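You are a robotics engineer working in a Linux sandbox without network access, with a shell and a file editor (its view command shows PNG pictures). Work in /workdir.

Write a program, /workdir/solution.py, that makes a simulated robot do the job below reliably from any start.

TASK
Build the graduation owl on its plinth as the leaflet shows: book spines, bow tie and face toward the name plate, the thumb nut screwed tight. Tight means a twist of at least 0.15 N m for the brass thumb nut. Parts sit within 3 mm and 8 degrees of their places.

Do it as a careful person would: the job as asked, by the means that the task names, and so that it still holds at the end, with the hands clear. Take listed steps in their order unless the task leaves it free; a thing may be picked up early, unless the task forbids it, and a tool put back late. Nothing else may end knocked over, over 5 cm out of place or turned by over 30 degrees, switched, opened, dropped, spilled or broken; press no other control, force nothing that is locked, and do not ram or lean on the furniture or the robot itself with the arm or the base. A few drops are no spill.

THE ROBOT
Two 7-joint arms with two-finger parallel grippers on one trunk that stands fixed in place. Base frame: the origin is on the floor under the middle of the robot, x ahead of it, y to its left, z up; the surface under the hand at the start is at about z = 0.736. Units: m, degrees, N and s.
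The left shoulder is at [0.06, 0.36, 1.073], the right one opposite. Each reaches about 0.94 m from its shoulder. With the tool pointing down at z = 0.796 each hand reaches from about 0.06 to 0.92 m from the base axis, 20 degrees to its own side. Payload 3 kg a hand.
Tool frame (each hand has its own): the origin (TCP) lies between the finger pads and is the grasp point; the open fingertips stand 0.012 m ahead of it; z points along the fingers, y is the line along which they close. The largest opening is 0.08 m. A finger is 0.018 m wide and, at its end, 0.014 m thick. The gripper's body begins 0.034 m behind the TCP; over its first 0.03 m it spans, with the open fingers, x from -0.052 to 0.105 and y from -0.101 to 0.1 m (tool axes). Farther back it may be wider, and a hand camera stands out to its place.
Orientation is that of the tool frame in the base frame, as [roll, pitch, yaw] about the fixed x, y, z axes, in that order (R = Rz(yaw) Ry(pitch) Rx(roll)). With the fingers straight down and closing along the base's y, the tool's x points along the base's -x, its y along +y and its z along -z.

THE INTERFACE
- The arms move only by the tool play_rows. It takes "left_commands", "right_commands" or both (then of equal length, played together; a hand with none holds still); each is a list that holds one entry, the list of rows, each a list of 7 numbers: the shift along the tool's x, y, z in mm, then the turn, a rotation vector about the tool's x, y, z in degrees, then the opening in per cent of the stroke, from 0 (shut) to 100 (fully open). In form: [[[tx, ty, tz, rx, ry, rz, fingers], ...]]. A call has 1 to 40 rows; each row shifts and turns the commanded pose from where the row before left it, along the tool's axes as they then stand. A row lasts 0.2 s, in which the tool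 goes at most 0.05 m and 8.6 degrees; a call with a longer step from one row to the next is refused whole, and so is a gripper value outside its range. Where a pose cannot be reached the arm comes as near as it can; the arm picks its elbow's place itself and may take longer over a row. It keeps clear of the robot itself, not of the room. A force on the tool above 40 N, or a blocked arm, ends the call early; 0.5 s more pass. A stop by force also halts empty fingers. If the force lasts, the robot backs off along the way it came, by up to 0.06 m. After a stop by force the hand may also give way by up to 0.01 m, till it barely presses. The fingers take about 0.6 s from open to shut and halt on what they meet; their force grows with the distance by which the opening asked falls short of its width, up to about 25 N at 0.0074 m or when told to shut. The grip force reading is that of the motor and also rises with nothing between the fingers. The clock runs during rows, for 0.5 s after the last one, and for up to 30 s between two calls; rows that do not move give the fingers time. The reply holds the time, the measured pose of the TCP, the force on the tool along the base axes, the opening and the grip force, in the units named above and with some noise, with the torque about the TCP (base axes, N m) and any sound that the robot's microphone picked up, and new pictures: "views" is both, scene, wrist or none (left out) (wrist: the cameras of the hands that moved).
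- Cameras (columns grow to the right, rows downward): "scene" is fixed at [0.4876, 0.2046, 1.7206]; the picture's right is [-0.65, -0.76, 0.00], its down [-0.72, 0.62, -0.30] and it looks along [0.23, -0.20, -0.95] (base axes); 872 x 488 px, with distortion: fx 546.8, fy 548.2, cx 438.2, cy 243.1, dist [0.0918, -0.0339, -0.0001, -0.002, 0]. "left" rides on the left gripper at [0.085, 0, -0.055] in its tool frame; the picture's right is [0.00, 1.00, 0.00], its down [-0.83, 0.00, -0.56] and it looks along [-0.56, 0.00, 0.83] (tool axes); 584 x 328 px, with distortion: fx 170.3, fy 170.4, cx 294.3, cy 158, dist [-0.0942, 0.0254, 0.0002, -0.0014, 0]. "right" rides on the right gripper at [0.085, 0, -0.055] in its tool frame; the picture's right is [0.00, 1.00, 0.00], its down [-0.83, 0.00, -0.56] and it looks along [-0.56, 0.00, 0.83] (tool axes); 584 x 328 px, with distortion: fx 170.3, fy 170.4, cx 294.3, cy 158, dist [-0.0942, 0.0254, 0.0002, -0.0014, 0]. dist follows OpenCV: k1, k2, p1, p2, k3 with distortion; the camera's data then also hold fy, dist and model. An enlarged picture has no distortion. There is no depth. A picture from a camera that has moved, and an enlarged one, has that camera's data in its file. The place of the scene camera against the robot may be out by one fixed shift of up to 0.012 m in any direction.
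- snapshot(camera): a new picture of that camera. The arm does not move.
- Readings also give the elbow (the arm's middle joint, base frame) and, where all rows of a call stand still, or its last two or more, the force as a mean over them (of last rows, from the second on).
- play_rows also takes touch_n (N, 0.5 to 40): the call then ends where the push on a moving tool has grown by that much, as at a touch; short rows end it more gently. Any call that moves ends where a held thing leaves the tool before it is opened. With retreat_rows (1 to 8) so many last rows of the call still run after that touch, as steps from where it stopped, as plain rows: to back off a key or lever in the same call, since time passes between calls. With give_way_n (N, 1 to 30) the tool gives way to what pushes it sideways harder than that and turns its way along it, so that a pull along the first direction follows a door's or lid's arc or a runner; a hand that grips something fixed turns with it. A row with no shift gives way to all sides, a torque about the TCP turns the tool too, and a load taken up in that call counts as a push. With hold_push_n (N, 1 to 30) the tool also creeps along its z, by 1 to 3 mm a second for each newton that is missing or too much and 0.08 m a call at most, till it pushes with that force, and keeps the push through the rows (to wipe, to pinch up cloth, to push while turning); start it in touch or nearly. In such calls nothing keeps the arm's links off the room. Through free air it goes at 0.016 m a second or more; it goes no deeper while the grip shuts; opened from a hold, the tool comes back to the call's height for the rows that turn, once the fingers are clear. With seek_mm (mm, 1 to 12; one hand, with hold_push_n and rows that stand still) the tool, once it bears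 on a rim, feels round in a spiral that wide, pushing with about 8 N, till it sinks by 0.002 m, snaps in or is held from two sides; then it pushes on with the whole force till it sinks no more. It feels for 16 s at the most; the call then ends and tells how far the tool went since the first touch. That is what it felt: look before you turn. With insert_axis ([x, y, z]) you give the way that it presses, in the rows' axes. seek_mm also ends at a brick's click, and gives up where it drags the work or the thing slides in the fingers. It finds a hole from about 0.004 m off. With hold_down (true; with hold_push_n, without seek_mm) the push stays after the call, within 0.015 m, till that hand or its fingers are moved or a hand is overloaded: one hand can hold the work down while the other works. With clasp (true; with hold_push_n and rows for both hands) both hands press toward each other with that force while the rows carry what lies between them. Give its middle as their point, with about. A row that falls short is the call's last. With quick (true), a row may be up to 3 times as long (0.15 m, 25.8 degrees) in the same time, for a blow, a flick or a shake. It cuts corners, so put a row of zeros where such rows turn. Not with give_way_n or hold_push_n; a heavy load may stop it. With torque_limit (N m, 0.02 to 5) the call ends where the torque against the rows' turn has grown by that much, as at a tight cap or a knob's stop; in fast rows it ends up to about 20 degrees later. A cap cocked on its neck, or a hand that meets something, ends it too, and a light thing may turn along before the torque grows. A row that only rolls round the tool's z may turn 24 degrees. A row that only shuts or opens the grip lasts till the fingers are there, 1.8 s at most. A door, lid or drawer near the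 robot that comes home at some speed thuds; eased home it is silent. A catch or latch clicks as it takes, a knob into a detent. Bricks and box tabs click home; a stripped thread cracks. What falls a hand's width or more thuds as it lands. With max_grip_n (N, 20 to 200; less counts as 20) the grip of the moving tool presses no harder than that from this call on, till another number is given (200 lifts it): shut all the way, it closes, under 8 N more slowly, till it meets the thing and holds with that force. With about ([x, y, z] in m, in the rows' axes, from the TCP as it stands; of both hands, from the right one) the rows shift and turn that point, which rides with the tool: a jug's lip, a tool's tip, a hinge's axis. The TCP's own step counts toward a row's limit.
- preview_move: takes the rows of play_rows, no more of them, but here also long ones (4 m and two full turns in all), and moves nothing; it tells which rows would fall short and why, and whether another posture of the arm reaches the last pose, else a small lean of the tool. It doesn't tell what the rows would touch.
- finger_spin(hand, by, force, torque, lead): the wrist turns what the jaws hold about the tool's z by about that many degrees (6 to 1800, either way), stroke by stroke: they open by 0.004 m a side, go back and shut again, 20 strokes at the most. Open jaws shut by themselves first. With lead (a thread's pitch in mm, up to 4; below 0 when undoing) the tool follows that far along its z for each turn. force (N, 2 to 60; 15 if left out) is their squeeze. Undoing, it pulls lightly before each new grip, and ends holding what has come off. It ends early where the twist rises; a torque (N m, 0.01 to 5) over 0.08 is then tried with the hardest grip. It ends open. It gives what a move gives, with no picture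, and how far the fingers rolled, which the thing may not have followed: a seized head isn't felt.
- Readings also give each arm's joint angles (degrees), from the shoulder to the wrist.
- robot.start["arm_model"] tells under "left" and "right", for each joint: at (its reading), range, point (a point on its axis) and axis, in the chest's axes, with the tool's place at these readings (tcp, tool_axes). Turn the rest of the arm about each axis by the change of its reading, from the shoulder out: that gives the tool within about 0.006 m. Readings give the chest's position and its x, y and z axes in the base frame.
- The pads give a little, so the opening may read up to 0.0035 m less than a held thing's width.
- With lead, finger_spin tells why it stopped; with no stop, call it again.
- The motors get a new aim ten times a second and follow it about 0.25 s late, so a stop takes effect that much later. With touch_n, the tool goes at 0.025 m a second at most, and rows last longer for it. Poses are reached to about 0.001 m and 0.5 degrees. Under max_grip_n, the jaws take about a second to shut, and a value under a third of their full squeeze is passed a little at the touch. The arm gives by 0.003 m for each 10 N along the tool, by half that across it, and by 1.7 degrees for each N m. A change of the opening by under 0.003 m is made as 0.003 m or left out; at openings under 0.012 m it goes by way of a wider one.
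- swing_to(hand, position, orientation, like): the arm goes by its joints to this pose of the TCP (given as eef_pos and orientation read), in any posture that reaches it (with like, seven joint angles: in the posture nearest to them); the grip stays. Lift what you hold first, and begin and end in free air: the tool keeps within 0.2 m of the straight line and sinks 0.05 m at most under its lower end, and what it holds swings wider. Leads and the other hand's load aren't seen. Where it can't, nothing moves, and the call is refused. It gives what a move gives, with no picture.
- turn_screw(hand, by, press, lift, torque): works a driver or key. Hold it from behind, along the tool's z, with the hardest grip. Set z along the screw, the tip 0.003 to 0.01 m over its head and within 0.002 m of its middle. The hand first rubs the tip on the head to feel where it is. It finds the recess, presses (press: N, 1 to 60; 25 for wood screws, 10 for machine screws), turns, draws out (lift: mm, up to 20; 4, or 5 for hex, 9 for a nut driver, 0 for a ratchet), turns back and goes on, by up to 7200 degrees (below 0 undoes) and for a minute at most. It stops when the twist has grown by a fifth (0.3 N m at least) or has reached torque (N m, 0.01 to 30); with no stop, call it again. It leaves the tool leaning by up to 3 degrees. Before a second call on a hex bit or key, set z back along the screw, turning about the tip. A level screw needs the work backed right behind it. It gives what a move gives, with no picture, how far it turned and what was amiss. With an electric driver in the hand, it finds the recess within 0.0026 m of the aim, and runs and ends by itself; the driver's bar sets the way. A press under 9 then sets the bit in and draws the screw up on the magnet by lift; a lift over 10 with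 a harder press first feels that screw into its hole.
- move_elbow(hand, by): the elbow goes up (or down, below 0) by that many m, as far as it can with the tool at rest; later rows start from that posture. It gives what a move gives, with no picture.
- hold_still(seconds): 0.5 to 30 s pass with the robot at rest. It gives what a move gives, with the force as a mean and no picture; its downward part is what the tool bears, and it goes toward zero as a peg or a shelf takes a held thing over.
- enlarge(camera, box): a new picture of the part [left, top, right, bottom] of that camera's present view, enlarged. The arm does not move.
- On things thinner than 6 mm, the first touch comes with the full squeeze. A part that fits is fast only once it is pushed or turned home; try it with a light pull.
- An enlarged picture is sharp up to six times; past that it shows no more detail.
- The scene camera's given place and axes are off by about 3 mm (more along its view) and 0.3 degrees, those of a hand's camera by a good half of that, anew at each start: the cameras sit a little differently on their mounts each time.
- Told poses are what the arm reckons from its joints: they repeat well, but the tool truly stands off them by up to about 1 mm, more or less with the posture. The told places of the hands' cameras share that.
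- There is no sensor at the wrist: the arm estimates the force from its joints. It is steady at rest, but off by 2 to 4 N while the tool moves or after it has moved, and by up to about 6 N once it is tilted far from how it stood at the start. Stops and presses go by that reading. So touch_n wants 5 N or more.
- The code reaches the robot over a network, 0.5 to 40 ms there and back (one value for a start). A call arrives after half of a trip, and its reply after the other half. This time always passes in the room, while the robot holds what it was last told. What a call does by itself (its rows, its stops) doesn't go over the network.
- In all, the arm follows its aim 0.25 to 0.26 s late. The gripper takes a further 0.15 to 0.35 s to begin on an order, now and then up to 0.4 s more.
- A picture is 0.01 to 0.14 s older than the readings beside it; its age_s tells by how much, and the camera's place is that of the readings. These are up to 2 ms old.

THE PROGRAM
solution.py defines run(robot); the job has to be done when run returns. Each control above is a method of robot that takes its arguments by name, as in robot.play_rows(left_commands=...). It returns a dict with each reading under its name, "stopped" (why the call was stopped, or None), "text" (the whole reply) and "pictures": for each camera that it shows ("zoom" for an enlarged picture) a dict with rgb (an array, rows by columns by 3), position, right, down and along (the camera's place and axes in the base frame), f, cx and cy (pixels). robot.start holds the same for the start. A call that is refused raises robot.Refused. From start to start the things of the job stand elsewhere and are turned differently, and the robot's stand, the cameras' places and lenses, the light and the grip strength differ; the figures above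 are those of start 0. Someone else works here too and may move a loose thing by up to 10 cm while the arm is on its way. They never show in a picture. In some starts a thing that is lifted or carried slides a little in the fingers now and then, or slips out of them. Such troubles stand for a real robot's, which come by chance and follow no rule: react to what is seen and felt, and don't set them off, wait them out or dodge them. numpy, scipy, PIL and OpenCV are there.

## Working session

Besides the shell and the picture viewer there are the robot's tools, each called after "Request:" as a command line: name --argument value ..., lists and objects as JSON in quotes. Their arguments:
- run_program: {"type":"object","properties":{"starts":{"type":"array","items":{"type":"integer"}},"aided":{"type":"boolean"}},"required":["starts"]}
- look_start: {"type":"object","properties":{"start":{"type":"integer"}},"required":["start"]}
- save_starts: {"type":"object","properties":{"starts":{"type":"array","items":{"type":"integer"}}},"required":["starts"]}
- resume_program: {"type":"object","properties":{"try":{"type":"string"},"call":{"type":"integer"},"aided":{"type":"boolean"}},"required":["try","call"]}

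Start 0 reads:
t: 0.0
left_eef_pos: [0.5477, 0.1758, 1.0006]
left_orientation: [180.0, 0.0, -180.0]
left_ft_force: [0.0, 0.0, 0.0]
left_wrist_torque: [0.0, 0.0, 0.0]
left_opening: 0.0799
left_gripper_force: 0.0
left_joint angles: [15.4, 0.4, 5.3, 129.2, -0.1, 50.4, 20.7]
left_elbow: [0.139, 0.33, 1.3879]
right_eef_pos: [0.4858, -0.2455, 1.0738]
right_orientation: [180.0, 0.0, 179.9]
right_ft_force: [0.0, 0.0, 0.0]
right_wrist_torque: [0.0, 0.0, 0.0]
right_opening: 0.0799
right_gripper_force: 0.0
right_joint angles: [6.4, -18.6, 8.2, 138.0, 2.9, 60.5, 12.8]
right_elbow: [0.035, -0.351, 1.399]
chest position: [-0.0001, -0.0001, 1.0731]
chest axes: [[1.0, -0.0004, 0.0], [0.0004, 1.0, 0.0], [0.0, 0.0, 1.0]]
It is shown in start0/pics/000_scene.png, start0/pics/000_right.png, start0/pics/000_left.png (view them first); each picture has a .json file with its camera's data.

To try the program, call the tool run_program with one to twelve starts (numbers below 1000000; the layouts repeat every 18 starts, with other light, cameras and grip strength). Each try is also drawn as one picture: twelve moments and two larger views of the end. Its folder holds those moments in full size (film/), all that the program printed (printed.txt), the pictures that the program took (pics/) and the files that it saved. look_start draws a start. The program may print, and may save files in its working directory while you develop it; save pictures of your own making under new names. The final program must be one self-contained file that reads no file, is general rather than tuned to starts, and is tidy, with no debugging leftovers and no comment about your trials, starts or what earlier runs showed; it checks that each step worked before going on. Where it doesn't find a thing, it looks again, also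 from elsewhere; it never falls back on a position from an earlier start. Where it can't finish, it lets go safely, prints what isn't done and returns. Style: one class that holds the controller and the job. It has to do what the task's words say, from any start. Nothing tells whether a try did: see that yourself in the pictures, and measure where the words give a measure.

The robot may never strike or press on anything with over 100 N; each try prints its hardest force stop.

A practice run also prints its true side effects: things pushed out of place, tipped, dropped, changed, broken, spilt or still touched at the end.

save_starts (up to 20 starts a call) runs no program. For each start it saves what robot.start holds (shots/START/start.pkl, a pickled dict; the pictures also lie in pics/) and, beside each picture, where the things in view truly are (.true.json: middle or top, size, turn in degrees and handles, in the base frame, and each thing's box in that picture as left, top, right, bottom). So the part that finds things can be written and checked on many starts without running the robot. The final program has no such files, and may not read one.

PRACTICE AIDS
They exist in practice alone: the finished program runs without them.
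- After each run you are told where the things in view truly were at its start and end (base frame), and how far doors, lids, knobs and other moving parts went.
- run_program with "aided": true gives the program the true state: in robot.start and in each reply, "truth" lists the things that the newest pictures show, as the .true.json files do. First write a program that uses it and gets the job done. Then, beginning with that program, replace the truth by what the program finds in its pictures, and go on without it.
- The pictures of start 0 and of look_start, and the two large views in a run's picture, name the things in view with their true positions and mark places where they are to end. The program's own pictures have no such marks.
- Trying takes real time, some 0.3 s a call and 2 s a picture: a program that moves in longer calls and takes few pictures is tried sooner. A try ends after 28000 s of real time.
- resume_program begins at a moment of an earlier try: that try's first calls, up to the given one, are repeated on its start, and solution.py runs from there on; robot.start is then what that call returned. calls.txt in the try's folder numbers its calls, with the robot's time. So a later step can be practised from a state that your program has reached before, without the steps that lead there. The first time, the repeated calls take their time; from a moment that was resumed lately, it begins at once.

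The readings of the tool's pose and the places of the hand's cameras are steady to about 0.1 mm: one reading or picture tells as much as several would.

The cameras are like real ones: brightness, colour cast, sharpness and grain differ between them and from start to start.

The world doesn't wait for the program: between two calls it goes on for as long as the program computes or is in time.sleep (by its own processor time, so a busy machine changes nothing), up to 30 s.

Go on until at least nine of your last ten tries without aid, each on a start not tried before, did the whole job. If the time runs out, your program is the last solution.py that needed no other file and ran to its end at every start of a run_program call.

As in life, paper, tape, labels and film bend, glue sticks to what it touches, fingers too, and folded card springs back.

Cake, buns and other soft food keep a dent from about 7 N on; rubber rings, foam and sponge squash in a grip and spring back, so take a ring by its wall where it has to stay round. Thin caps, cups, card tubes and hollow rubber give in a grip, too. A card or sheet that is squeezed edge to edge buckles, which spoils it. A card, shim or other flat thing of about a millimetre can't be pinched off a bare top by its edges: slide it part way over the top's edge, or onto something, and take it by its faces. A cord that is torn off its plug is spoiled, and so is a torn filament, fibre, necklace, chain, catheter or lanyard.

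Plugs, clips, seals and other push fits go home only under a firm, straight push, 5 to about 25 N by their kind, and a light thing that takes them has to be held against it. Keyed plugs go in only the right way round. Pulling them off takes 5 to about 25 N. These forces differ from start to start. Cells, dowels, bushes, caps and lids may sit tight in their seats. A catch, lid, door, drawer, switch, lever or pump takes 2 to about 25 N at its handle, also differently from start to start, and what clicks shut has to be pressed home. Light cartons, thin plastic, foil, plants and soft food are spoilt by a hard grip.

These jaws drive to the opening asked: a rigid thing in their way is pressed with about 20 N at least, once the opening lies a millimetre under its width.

```bash
cd /workdir; ls -laR . | head -50; cat start0/pics/*.json; nproc; free -g; python3 -c "import cv2,scipy,numpy;print(cv2.__version__,scipy.__version__,numpy.__version__)"; pip list 2>/dev/null
```

```text
.:
total 16
drwxr-xr-x  4 agent agent 4096 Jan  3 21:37 .
drwxr-xr-x 22 root  root  4096 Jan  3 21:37 ..
drwxr-xr-x  2 agent agent 4096 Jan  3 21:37 pics
drwxr-xr-x  3 agent agent 4096 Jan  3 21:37 start0

./pics:
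total 8
drwxr-xr-x 2 agent agent 4096 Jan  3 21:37 .
drwxr-xr-x 4 agent agent 4096 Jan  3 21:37 ..

./start0:
total 12
drwxr-xr-x 3 agent agent 4096 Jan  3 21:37 .
drwxr-xr-x 4 agent agent 4096 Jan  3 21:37 ..
drwxr-xr-x 2 agent agent 4096 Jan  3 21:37 pics

./start0/pics:
total 1236
drwxr-xr-x 2 agent agent   4096 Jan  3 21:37 .
drwxr-xr-x 3 agent agent   4096 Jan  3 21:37 ..
-rw-r--r-- 1 agent agent    274 Jan  1  1970 000_left.json
-rw-r--r-- 1 agent agent 269253 Jan  1  1970 000_left.png
-rw-r--r-- 1 agent agent    275 Jan  1  1970 000_right.json
-rw-r--r-- 1 agent agent 291645 Jan  1  1970 000_right.png
-rw-r--r-- 1 agent agent    278 Jan  1  1970 000_scene.json
-rw-r--r-- 1 agent agent 676919 Jan  1  1970 000_scene.png
{"position": [0.4615, 0.176, 1.0552], "right": [0.0011, 1.0, -0.0005], "down": [0.8265, -0.0006, 0.5628], "along": [0.5628, -0.001, -0.8265], "f": 170.3, "cx": 294.3, "cy": 158.0, "fy": 170.4, "dist": [-0.0942, 0.0254, 0.0002, -0.0014, 0], "model": "radial", "age_s": 0.033}{"position": [0.4001, -0.2465, 1.1297], "right": [0.002, 1.0, -0.0011], "down": [0.8267, -0.001, 0.5626], "along": [0.5625, -0.0021, -0.8267], "f": 170.3, "cx": 294.3, "cy": 158.0, "fy": 170.4, "dist": [-0.0942, 0.0254, 0.0002, -0.0014, 0], "model": "radial", "age_s": 0.033}{"position": [0.4876, 0.2046, 1.7206], "right": [-0.6541, -0.7564, 0.0], "down": [-0.7205, 0.6231, -0.3044], "along": [0.2303, -0.1991, -0.9525], "f": 546.8, "cx": 438.2, "cy": 243.1, "fy": 548.2, "dist": [0.0918, -0.0339, -0.0001, -0.002, 0], "model": "radial", "age_s": 0.025}2
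               total        used        free      shared  buff/cache   available
Mem:               3           0           3           0           0           3
Swap:              0           0           0
4.12.0 1.16.1 2.3.5
```

View /workdir/start0/pics/000_scene.png

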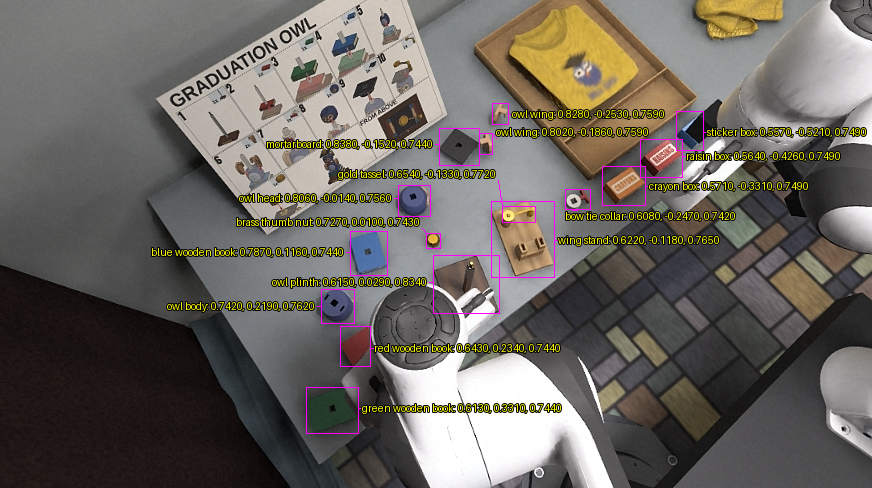

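View /workdir/start0/pics/000_right.png

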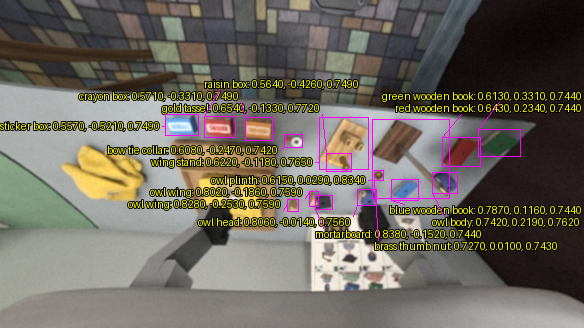

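View /workdir/start0/pics/000_left.png

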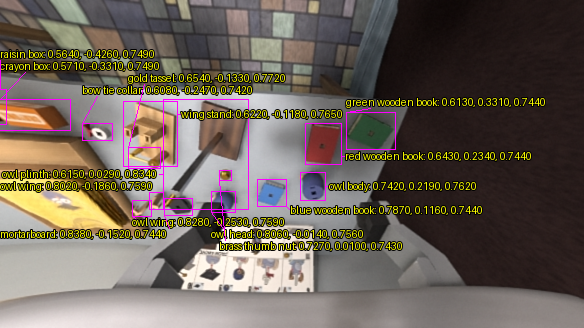

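Request:
save_starts --starts '[0,1,2,3,4,5,6,7,8,9,10,11,12,13,14,15,16,17]'

```text
shots/0: start.pkl, pics/000_scene.true.json, pics/000_right.true.json, pics/000_left.true.json
shots/1: start.pkl, pics/000_scene.true.json, pics/000_right.true.json, pics/000_left.true.json
shots/2: start.pkl, pics/000_scene.true.json, pics/000_right.true.json, pics/000_left.true.json
shots/3: start.pkl, pics/000_scene.true.json, pics/000_right.true.json, pics/000_left.true.json
shots/4: start.pkl, pics/000_scene.true.json, pics/000_right.true.json, pics/000_left.true.json
shots/5: start.pkl, pics/000_scene.true.json, pics/000_right.true.json, pics/000_left.true.json
shots/6: start.pkl, pics/000_scene.true.json, pics/000_right.true.json, pics/000_left.true.json
shots/7: start.pkl, pics/000_scene.true.json, pics/000_right.true.json, pics/000_left.true.json
shots/8: start.pkl, pics/000_scene.true.json, pics/000_right.true.json, pics/000_left.true.json
shots/9: start.pkl, pics/000_scene.true.json, pics/000_right.true.json, pics/000_left.true.json
shots/10: start.pkl, pics/000_scene.true.json, pics/000_right.true.json, pics/000_left.true.json
shots/11: start.pkl, pics/000_scene.true.json, pics/000_right.true.json, pics/000_left.true.json
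shots/12: start.pkl, pics/000_scene.true.json, pics/000_right.true.json, pics/000_left.true.json
shots/13: start.pkl, pics/000_scene.true.json, pics/000_right.true.json, pics/000_left.true.json
shots/14: start.pkl, pics/000_scene.true.json, pics/000_right.true.json, pics/000_left.true.json
shots/15: start.pkl, pics/000_scene.true.json, pics/000_right.true.json, pics/000_left.true.json
shots/16: start.pkl, pics/000_scene.true.json, pics/000_right.true.json, pics/000_left.true.json
shots/17: start.pkl, pics/000_scene.true.json, pics/000_right.true.json, pics/000_left.true.json
```

```bash
cd /workdir; ls -R shots/0; cat shots/0/pics/*scene.true.json; python3 -c "
import pickle
d=pickle.load(open('shots/0/start.pkl','rb'))
for k,v in d.items():
    if k!='pictures': print(k,v)
for k,v in d['pictures'].items():
    print(k,{a:(b if a!='rgb' else b.shape) for a,b in v.items()})
"
```

```text
shots/0:
pics
start.pkl

shots/0/pics:
000_left.json
000_left.png
000_left.true.json
000_right.json
000_right.png
000_right.true.json
000_scene.json
000_scene.png
000_scene.true.json
{"time_s": 0.0, "things": [{"name": "owl plinth", "centre": [0.615, 0.029, 0.834], "size": [0.11, 0.085, 0.197], "yaw": -21.0, "tilt": 0, "foot_top_z": [0.736, 0.932], "box": [433, 255, 499, 313]}, {"name": "red wooden book", "centre": [0.643, 0.234, 0.744], "size": [0.084, 0.056, 0.016], "yaw": -7.0, "tilt": 0, "foot_top_z": [0.736, 0.752], "box": [340, 326, 370, 366]}, {"name": "green wooden book", "centre": [0.613, 0.331, 0.744], "size": [0.076, 0.054, 0.016], "yaw": 68.0, "tilt": 0, "foot_top_z": [0.736, 0.752], "box": [306, 387, 358, 433]}, {"name": "blue wooden book", "centre": [0.787, 0.116, 0.744], "size": [0.068, 0.052, 0.016], "yaw": 156.0, "tilt": 0, "foot_top_z": [0.736, 0.752], "box": [350, 231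, 387, 275]}, {"name": "owl body", "centre": [0.742, 0.219, 0.762], "size": [0.055, 0.055, 0.052], "yaw": 13.0, "tilt": 0, "foot_top_z": [0.736, 0.788], "box": [321, 289, 354, 323]}, {"name": "owl wing", "centre": [0.828, -0.253, 0.759], "size": [0.021, 0.036, 0.047], "yaw": 24.0, "tilt": 0, "foot_top_z": [0.736, 0.782], "box": [492, 103, 508, 124]}, {"name": "owl wing", "centre": [0.802, -0.186, 0.759], "size": [0.021, 0.036, 0.047], "yaw": -113.0, "tilt": 0, "foot_top_z": [0.736, 0.782], "box": [479, 133, 492, 154]}, {"name": "bow tie collar", "centre": [0.608, -0.247, 0.742], "size": [0.028, 0.042, 0.012], "yaw": -14.0, "tilt": 0, "foot_top_z": [0.736, 0.748], "box": [565, 189, 590, 209]}, {"name": "owl head", "centre": [0.806, -0.014, 0.756], "size": [0.056, 0.062, 0.04], "yaw": -18.0, "tilt": 0, "foot_top_z": [0.736, 0.776], "box": [398, 185, 430, 216]}, {"name": "mortarboard", "centre": [0.838, -0.152, 0.744], "size": [0.056, 0.056, 0.016], "yaw": -77.0, "tilt": 0, "foot_top_z": [0.736, 0.752], "box": [439, 128, 479, 165]}, {"name": "gold tassel", "centre": [0.654, -0.133, 0.772], "size": [0.063, 0.021, 0.032], "yaw": -113.0, "tilt": 0, "foot_top_z": [0.756, 0.788], "box": [502, 206, 535, 222]}, {"name": "brass thumb nut", "centre": [0.727, 0.01, 0.743], "size": [0.025, 0.025, 0.015], "yaw": -4.0, "tilt": 0, "foot_top_z": [0.736, 0.751], "box": [426, 233, 440, 248]}, {"name": "crayon box", "centre": [0.571, -0.331, 0.749], "size": [0.06, 0.04, 0.026], "yaw": -97.0, "tilt": 0, "foot_top_z": [0.736, 0.762], "box": [602, 166, 645, 205]}, {"name": "wing stand", "centre": [0.622, -0.118, 0.765], "size": [0.075, 0.13, 0.058], "yaw": -113.0, "tilt": 0, "foot_top_z": [0.736, 0.794], "box": [491, 201, 554, 277]}, {"name": "raisin box", "centre": [0.564, -0.426, 0.749], "size":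 [0.06, 0.04, 0.026], "yaw": -94.0, "tilt": 0, "foot_top_z": [0.736, 0.762], "box": [640, 139, 682, 177]}, {"name": "sticker box", "centre": [0.557, -0.521, 0.749], "size": [0.06, 0.04, 0.026], "yaw": -91.0, "tilt": 0, "foot_top_z": [0.736, 0.762], "box": [676, 111, 703, 150]}]}stopped None
text t: 0.0
left_eef_pos: [0.5477, 0.1758, 1.0006]
left_orientation: [180.0, 0.0, -180.0]
left_ft_force: [0.0, 0.0, 0.0]
left_wrist_torque: [0.0, 0.0, 0.0]
left_opening: 0.0799
left_gripper_force: 0.0
left_joint angles: [15.4, 0.4, 5.3, 129.2, -0.1, 50.4, 20.7]
left_elbow: [0.139, 0.33, 1.3879]
right_eef_pos: [0.4858, -0.2455, 1.0738]
right_orientation: [180.0, 0.0, 179.9]
right_ft_force: [0.0, 0.0, 0.0]
right_wrist_torque: [0.0, 0.0, 0.0]
right_opening: 0.0799
right_gripper_force: 0.0
right_joint angles: [6.4, -18.6, 8.2, 138.0, 2.9, 60.5, 12.8]
right_elbow: [0.035, -0.351, 1.399]
chest position: [-0.0001, -0.0001, 1.0731]
chest axes: [[1.0, -0.0004, 0.0], [0.0004, 1.0, 0.0], [0.0, 0.0, 1.0]]
t 0.0
left_eef_pos [0.5477, 0.1758, 1.0006]
left_orientation [180.0, 0.0, -180.0]
left_ft_force [0.0, 0.0, 0.0]
left_wrist_torque [0.0, 0.0, 0.0]
left_opening 0.0799
left_gripper_force 0.0
left_joint angles [15.4, 0.4, 5.3, 129.2, -0.1, 50.4, 20.7]
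left_elbow [0.139, 0.33, 1.3879]
right_eef_pos [0.4858, -0.2455, 1.0738]
right_orientation [180.0, 0.0, 179.9]
right_ft_force [0.0, 0.0, 0.0]
right_wrist_torque [0.0, 0.0, 0.0]
right_opening 0.0799
right_gripper_force 0.0
right_joint angles [6.4, -18.6, 8.2, 138.0, 2.9, 60.5, 12.8]
right_elbow [0.035, -0.351, 1.399]
chest position [-0.0001, -0.0001, 1.0731]
chest axes [[1.0, -0.0004, 0.0], [0.0004, 1.0, 0.0], [0.0, 0.0, 1.0]]
arm_model {'left': {'at': [15.42, 0.35, 5.26, 129.19, -0.05, 50.44, 20.73], 'range': [[-164.0, 164.0], [-99.0, 99.0], [-164.0, 164.0], [6.0, 174.0], [-164.0, 164.0], [-33.0, 179.0], [-209.0, 119.0]], 'point': [[0.06, 0.36, 0.0], [0.06, 0.36, 0.0], [0.0619, 0.3595, 0.316], [0.139, 0.3304, 0.3155], [0.4652, 0.2072, 0.1347], [0.4652, 0.2072, 0.1347], [0.5476, 0.176, 0.0277]], 'axis': [[0.0, 0.0, -1.0], [0.2658, 0.964, 0.0], [-0.0059, 0.0016, -1.0], [0.3531, 0.9356, -0.0006], [-0.7214, 0.2726, 0.6366], [0.3536, 0.9354, 0.0002], [-0.0004, 0.0, 1.0]], 'slides': [False, False, False, False, False, False, False], 'tcp': [0.5476, 0.176, -0.0723], 'tool_axes': [[-1.0, -0.0004, -0.0004], [-0.0004, 1.0, 0.0], [0.0004, 0.0, -1.0]]}, 'right': {'at': [6.41, -18.59, 8.2, 138.0, 2.95, 60.45, 12.76], 'range': [[-164.0, 164.0], [-99.0, 99.0], [-164.0, 164.0], [6.0, 174.0], [-164.0, 164.0], [-33.0, 179.0], [-209.0, 119.0]], 'point': [[0.06, -0.36, 0.0], [0.06, -0.36, 0.0], [-0.0401, -0.3712, 0.2995], [0.0355, -0.3509, 0.3255], [0.4001, -0.2643, 0.2078], [0.4001, -0.2643, 0.2078], [0.4859, -0.245, 0.1008]], 'axis': [[0.0, 0.0, 1.0], [-0.1116, 0.9938, 0.0], [-0.3168, -0.0356, 0.9478], [-0.2447, 0.9685, -0.0454], [0.8486, 0.1913, -0.4933], [-0.2203, 0.9754, -0.0007], [0.0, -0.0007, -1.0]], 'slides': [False, False, False, False, False, False, False], 'tcp': [0.4859, -0.2451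, 0.0008], 'tool_axes': [[-1.0, 0.0005, 0.0], [0.0005, 1.0, -0.0007], [0.0, -0.0007, -1.0]]}}
scene {'position': array([0.4876, 0.2046, 1.7206]), 'right': array([-0.6541, -0.7564,  0.    ]), 'down': array([-0.7205,  0.6231, -0.3044]), 'along': array([ 0.2303, -0.1991, -0.9525]), 'f': 546.8, 'cx': 438.2, 'cy': 243.1, 'fy': 548.2, 'dist': array([ 0.0918, -0.0339, -0.0001, -0.002 ,  0.    ]), 'model': 'radial', 'age_s': 0.025, 'rgb': (488, 872, 3)}
right {'position': array([ 0.4001, -0.2465,  1.1297]), 'right': array([ 0.002 ,  1.    , -0.0011]), 'down': array([ 0.8267, -0.001 ,  0.5626]), 'along': array([ 0.5625, -0.0021, -0.8267]), 'f': 170.3, 'cx': 294.3, 'cy': 158.0, 'fy': 170.4, 'dist': array([-0.0942,  0.0254,  0.0002, -0.0014,  0.    ]), 'model': 'radial', 'age_s': 0.033, 'rgb': (328, 584, 3)}
left {'position': array([0.4615, 0.176 , 1.0552]), 'right': array([ 1.1e-03,  1.0e+00, -5.0e-04]), 'down': array([ 8.265e-01, -6.000e-04,  5.628e-01]), 'along': array([ 0.5628, -0.001 , -0.8265]), 'f': 170.3, 'cx': 294.3, 'cy': 158.0, 'fy': 170.4, 'dist': array([-0.0942,  0.0254,  0.0002, -0.0014,  0.    ]), 'model': 'radial', 'age_s': 0.033, 'rgb': (328, 584, 3)}
```

```bash
cd /workdir; mkdir -p tmp; python3 -c "
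import cv2,numpy as np
for k in range(3):
    ims=[cv2.imread(f'shots/{i}/pics/000_scene.png') for i in range(6*k,6*k+6)]
    for j,im in enumerate(ims): cv2.putText(im,str(6*k+j),(10,30),0,1,(0,255,255),2)
    cv2.imwrite(f'tmp/m{k}.jpg',np.vstack([np.hstack(ims[i:i+2]) for i in (0,2,4)]),[1,92])
import json,pickle
for i in range(18):
    T={}
    for c in ('scene','left','right'):
        for t in json.load(open(f'shots/{i}/pics/000_{c}.true.json'))['things']:
            T[(t['name'],tuple(t['centre']))]=t
    d=pickle.load(open(f'shots/{i}/start.pkl','rb'))
    print(i,d['left_eef_pos'],d['right_eef_pos'],d['chest position'],d['pictures']['scene']['position'],d['pictures']['scene']['along'],d['pictures']['scene']['f'])
    if i<4:
      for t in T.values(): print('   ',t['name'],t['centre'],t['size'],t['yaw'],t['tilt'],t['foot_top_z'])
"
```

```text
0 [0.5477, 0.1758, 1.0006] [0.4858, -0.2455, 1.0738] [-0.0001, -0.0001, 1.0731] [0.4876 0.2046 1.7206] [ 0.2303 -0.1991 -0.9525] 546.8
    owl plinth [0.615, 0.029, 0.834] [0.11, 0.085, 0.197] -21.0 0 [0.736, 0.932]
    red wooden book [0.643, 0.234, 0.744] [0.084, 0.056, 0.016] -7.0 0 [0.736, 0.752]
    green wooden book [0.613, 0.331, 0.744] [0.076, 0.054, 0.016] 68.0 0 [0.736, 0.752]
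    blue wooden book [0.787, 0.116, 0.744] [0.068, 0.052, 0.016] 156.0 0 [0.736, 0.752]
    owl body [0.742, 0.219, 0.762] [0.055, 0.055, 0.052] 13.0 0 [0.736, 0.788]
    owl wing [0.828, -0.253, 0.759] [0.021, 0.036, 0.047] 24.0 0 [0.736, 0.782]
    owl wing [0.802, -0.186, 0.759] [0.021, 0.036, 0.047] -113.0 0 [0.736, 0.782]
    bow tie collar [0.608, -0.247, 0.742] [0.028, 0.042, 0.012] -14.0 0 [0.736, 0.748]
    owl head [0.806, -0.014, 0.756] [0.056, 0.062, 0.04] -18.0 0 [0.736, 0.776]
    mortarboard [0.838, -0.152, 0.744] [0.056, 0.056, 0.016] -77.0 0 [0.736, 0.752]
    gold tassel [0.654, -0.133, 0.772] [0.063, 0.021, 0.032] -113.0 0 [0.756, 0.788]
    brass thumb nut [0.727, 0.01, 0.743] [0.025, 0.025, 0.015] -4.0 0 [0.736, 0.751]
    crayon box [0.571, -0.331, 0.749] [0.06, 0.04, 0.026] -97.0 0 [0.736, 0.762]
    wing stand [0.622, -0.118, 0.765] [0.075, 0.13, 0.058] -113.0 0 [0.736, 0.794]
    raisin box [0.564, -0.426, 0.749] [0.06, 0.04, 0.026] -94.0 0 [0.736, 0.762]
    sticker box [0.557, -0.521, 0.749] [0.06, 0.04, 0.026] -91.0 0 [0.736, 0.762]
1 [0.4804, 0.1945, 1.0557] [0.5379, -0.2461, 1.0756] [-0.0001, -0.0, 1.0731] [ 0.4535 -0.6548  1.3243] [ 0.2794  0.7654 -0.5797] 568.7
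    owl plinth [0.763, -0.004, 0.835] [0.11, 0.085, 0.197] -94.0 0 [0.737, 0.934]
    red wooden book [0.643, 0.145, 0.745] [0.084, 0.056, 0.016] -93.0 0 [0.737, 0.753]
    green wooden book [0.63, 0.041, 0.745] [0.076, 0.054, 0.016] -137.0 0 [0.737, 0.753]
    blue wooden book [0.732, 0.128, 0.745] [0.068, 0.052, 0.016] 101.0 0 [0.737, 0.753]
    owl body [0.822, 0.158, 0.763] [0.055, 0.055, 0.052] -12.0 0 [0.737, 0.789]
    owl wing [0.845, -0.069, 0.76] [0.021, 0.036, 0.047] 77.0 0 [0.737, 0.784]
    owl wing [0.688, 0.209, 0.76] [0.021, 0.036, 0.047] 39.0 0 [0.737, 0.784]
    bow tie collar [0.629, -0.238, 0.743] [0.028, 0.042, 0.012] -156.0 0 [0.737, 0.749]
    owl head [0.847, 0.25, 0.757] [0.056, 0.062, 0.04] 83.0 0 [0.737, 0.777]
    mortarboard [0.811, -0.124, 0.745] [0.056, 0.056, 0.016] -105.0 0 [0.737, 0.753]
    gold tassel [0.652, -0.115, 0.773] [0.063, 0.021, 0.032] -122.0 0 [0.757, 0.789]
    brass thumb nut [0.841, 0.082, 0.744] [0.025, 0.025, 0.015] -54.0 0 [0.737, 0.752]
    crayon box [0.569, -0.372, 0.75] [0.06, 0.04, 0.026] -97.0 0 [0.737, 0.763]
    wing stand [0.622, -0.096, 0.766] [0.075, 0.13, 0.058] -122.0 0 [0.737, 0.795]
    raisin box [0.562, -0.467, 0.75] [0.06, 0.04, 0.026] -94.0 0 [0.737, 0.763]
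2 [0.4776, 0.3348, 0.99] [0.5422, -0.1269, 1.0237] [-0.0, -0.0, 1.0731] [ 0.5821 -0.5845  1.3487] [ 0.0934  0.8379 -0.5377] 636.0
    owl plinth [0.776, 0.243, 0.839] [0.11, 0.085, 0.197] 93.0 0 [0.741, 0.937]
    red wooden book [0.66, 0.286, 0.749] [0.084, 0.056, 0.016] 133.0 0 [0.741, 0.757]
    green wooden book [0.883, 0.474, 0.749] [0.076, 0.054, 0.016] 125.0 0 [0.741, 0.757]
    blue wooden book [0.64, 0.146, 0.749] [0.068, 0.052, 0.016] 166.0 0 [0.741, 0.757]
    owl body [0.645, 0.415, 0.767] [0.055, 0.055, 0.052] -173.0 0 [0.741, 0.793]
    owl wing [0.634, -0.069, 0.764] [0.021, 0.036, 0.047] 151.0 0 [0.741, 0.787]
    owl wing [0.856, 0.266, 0.764] [0.021, 0.036, 0.047] 139.0 0 [0.741, 0.787]
    bow tie collar [0.772, 0.11, 0.747] [0.028, 0.042, 0.012] -43.0 0 [0.741, 0.753]
    owl head [0.743, 0.417, 0.761] [0.056, 0.062, 0.04] 99.0 0 [0.741, 0.781]
    mortarboard [0.797, -0.052, 0.749] [0.056, 0.056, 0.016] 114.0 0 [0.741, 0.757]
    gold tassel [0.675, 0.045, 0.777] [0.063, 0.021, 0.032] -80.0 0 [0.761, 0.793]
    brass thumb nut [0.841, 0.114, 0.748] [0.025, 0.025, 0.015] 67.0 0 [0.741, 0.756]
    crayon box [0.63, -0.215, 0.754] [0.06, 0.04, 0.026] -87.0 0 [0.741, 0.767]
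    wing stand [0.64, 0.04, 0.77] [0.075, 0.13, 0.058] -80.0 0 [0.741, 0.799]
    raisin box [0.641, -0.309, 0.754] [0.06, 0.04, 0.026] -84.0 0 [0.741, 0.767]
    sticker box [0.651, -0.404, 0.754] [0.06, 0.04, 0.026] -81.0 0 [0.741, 0.767]
3 [0.5048, 0.2592, 1.0474] [0.5866, -0.286, 1.0863] [0.0, 0.0001, 1.0729] [ 0.3992 -0.1867  1.7065] [ 0.2172  0.2271 -0.9493] 441.8
    owl plinth [0.798, 0.076, 0.841] [0.11, 0.085, 0.197] -137.0 0 [0.742, 0.939]
    red wooden book [0.566, 0.146, 0.75] [0.084, 0.056, 0.016] 162.0 0 [0.742, 0.758]
    green wooden book [0.612, 0.324, 0.75] [0.076, 0.054, 0.016] 8.0 0 [0.742, 0.758]
    blue wooden book [0.688, 0.213, 0.75] [0.068, 0.052, 0.016] -164.0 0 [0.742, 0.758]
    owl body [0.813, 0.243, 0.768] [0.055, 0.055, 0.052] 137.0 0 [0.742, 0.794]
    owl wing [0.558, -0.056, 0.75] [0.021, 0.036, 0.047] -78.0 67 [0.725, 0.775]
    owl wing [0.533, -0.157, 0.766] [0.021, 0.036, 0.047] 30.0 0 [0.742, 0.789]
    bow tie collar [0.577, 0.027, 0.748] [0.028, 0.042, 0.012] -171.0 0 [0.742, 0.754]
    owl head [0.672, 0.116, 0.762] [0.056, 0.062, 0.04] -174.0 0 [0.742, 0.782]
    mortarboard [0.777, -0.092, 0.75] [0.056, 0.056, 0.016] -20.0 0 [0.742, 0.758]
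    gold tassel [0.688, -0.087, 0.778] [0.063, 0.021, 0.032] -78.0 0 [0.762, 0.794]
    brass thumb nut [0.555, -0.111, 0.75] [0.025, 0.025, 0.015] -78.0 0 [0.742, 0.757]
    crayon box [0.584, -0.342, 0.755] [0.06, 0.04, 0.026] -90.0 0 [0.742, 0.768]
    raisin box [0.588, -0.437, 0.755] [0.06, 0.04, 0.026] -87.0 0 [0.742, 0.768]
    wing stand [0.654, -0.093, 0.771] [0.075, 0.13, 0.058] -78.0 0 [0.742, 0.8]
    sticker box [0.592, -0.532, 0.755] [0.06, 0.04, 0.026] -84.0 0 [0.742, 0.768]
4 [0.4662, 0.2777, 1.0593] [0.5868, -0.161, 1.0445] [0.0, -0.0, 1.0728] [0.4973 0.1459 1.6976] [ 0.218  -0.1329 -0.9669] 555.4
5 [0.5413, 0.434, 0.9982] [0.5742, -0.0154, 1.0323] [-0.0001, -0.0002, 1.073] [0.494  0.1704 1.8161] [ 0.1468  0.0327 -0.9886] 553.1
6 [0.5425, 0.2877, 0.9922] [0.5247, -0.2518, 1.0795] [-0.0, 0.0002, 1.0731] [0.5646 0.5904 1.6234] [ 0.1238 -0.5266 -0.841 ] 575.7
7 [0.5519, 0.3635, 1.0439] [0.5707, -0.1866, 1.0434] [-0.0001, 0.0001, 1.073] [ 0.035  -1.4515  2.1899] [ 0.2876  0.7181 -0.6337] 644.7
8 [0.5555, 0.2093, 1.0796] [0.6107, -0.2801, 1.0218] [0.0001, -0.0, 1.0729] [ 0.4828 -0.0532  1.8277] [ 0.2161  0.1918 -0.9573] 604.3
9 [0.5347, 0.3885, 1.0284] [0.5992, -0.1284, 1.0008] [0.0001, -0.0001, 1.0729] [0.4679 0.1185 1.7215] [ 0.2134  0.1039 -0.9714] 564.8
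10 [0.5271, 0.3498, 1.0266] [0.6395, -0.1636, 1.0654] [-0.0001, -0.0, 1.0731] [0.4869 0.0813 1.7747] [ 0.1349  0.0128 -0.9908] 556.8
11 [0.6412, 0.179, 1.0615] [0.6159, -0.2362, 1.0468] [-0.0001, -0.0, 1.0731] [ 0.2666 -0.8837  1.7218] [ 0.3376  0.6536 -0.6774] 644.7
12 [0.4878, 0.3662, 1.0775] [0.6405, -0.1086, 1.0503] [0.0002, -0.0002, 1.073] [0.5461 0.2011 1.7502] [ 0.1433  0.0203 -0.9895] 560.5
13 [0.5715, 0.3429, 1.0211] [0.64, -0.199, 1.0519] [0.0001, 0.0001, 1.0731] [0.4299 0.0264 1.7888] [ 0.2778  0.0456 -0.9596] 644.7
14 [0.5324, 0.3266, 1.0455] [0.4078, -0.041, 1.0579] [-0.0001, -0.0002, 1.0731] [ 0.3917 -0.529   1.4013] [ 0.34    0.7117 -0.6147] 534.2
15 [0.5018, 0.1852, 1.0726] [0.5566, -0.2522, 1.0275] [0.0001, 0.0001, 1.0731] [ 0.2477 -1.2245  1.8796] [ 0.2916  0.7394 -0.6069] 644.7
16 [0.6594, 0.1916, 1.0195] [0.5193, -0.3641, 1.0475] [0.0002, 0.0001, 1.0729] [ 0.4707 -0.7284  1.4004] [ 0.3812  0.6758 -0.6308] 551.2
17 [0.4928, 0.2968, 1.0463] [0.5595, -0.1149, 1.0069] [0.0, -0.0002, 1.073] [0.4353 0.3497 1.7163] [ 0.2591 -0.2736 -0.9263] 572.8
```

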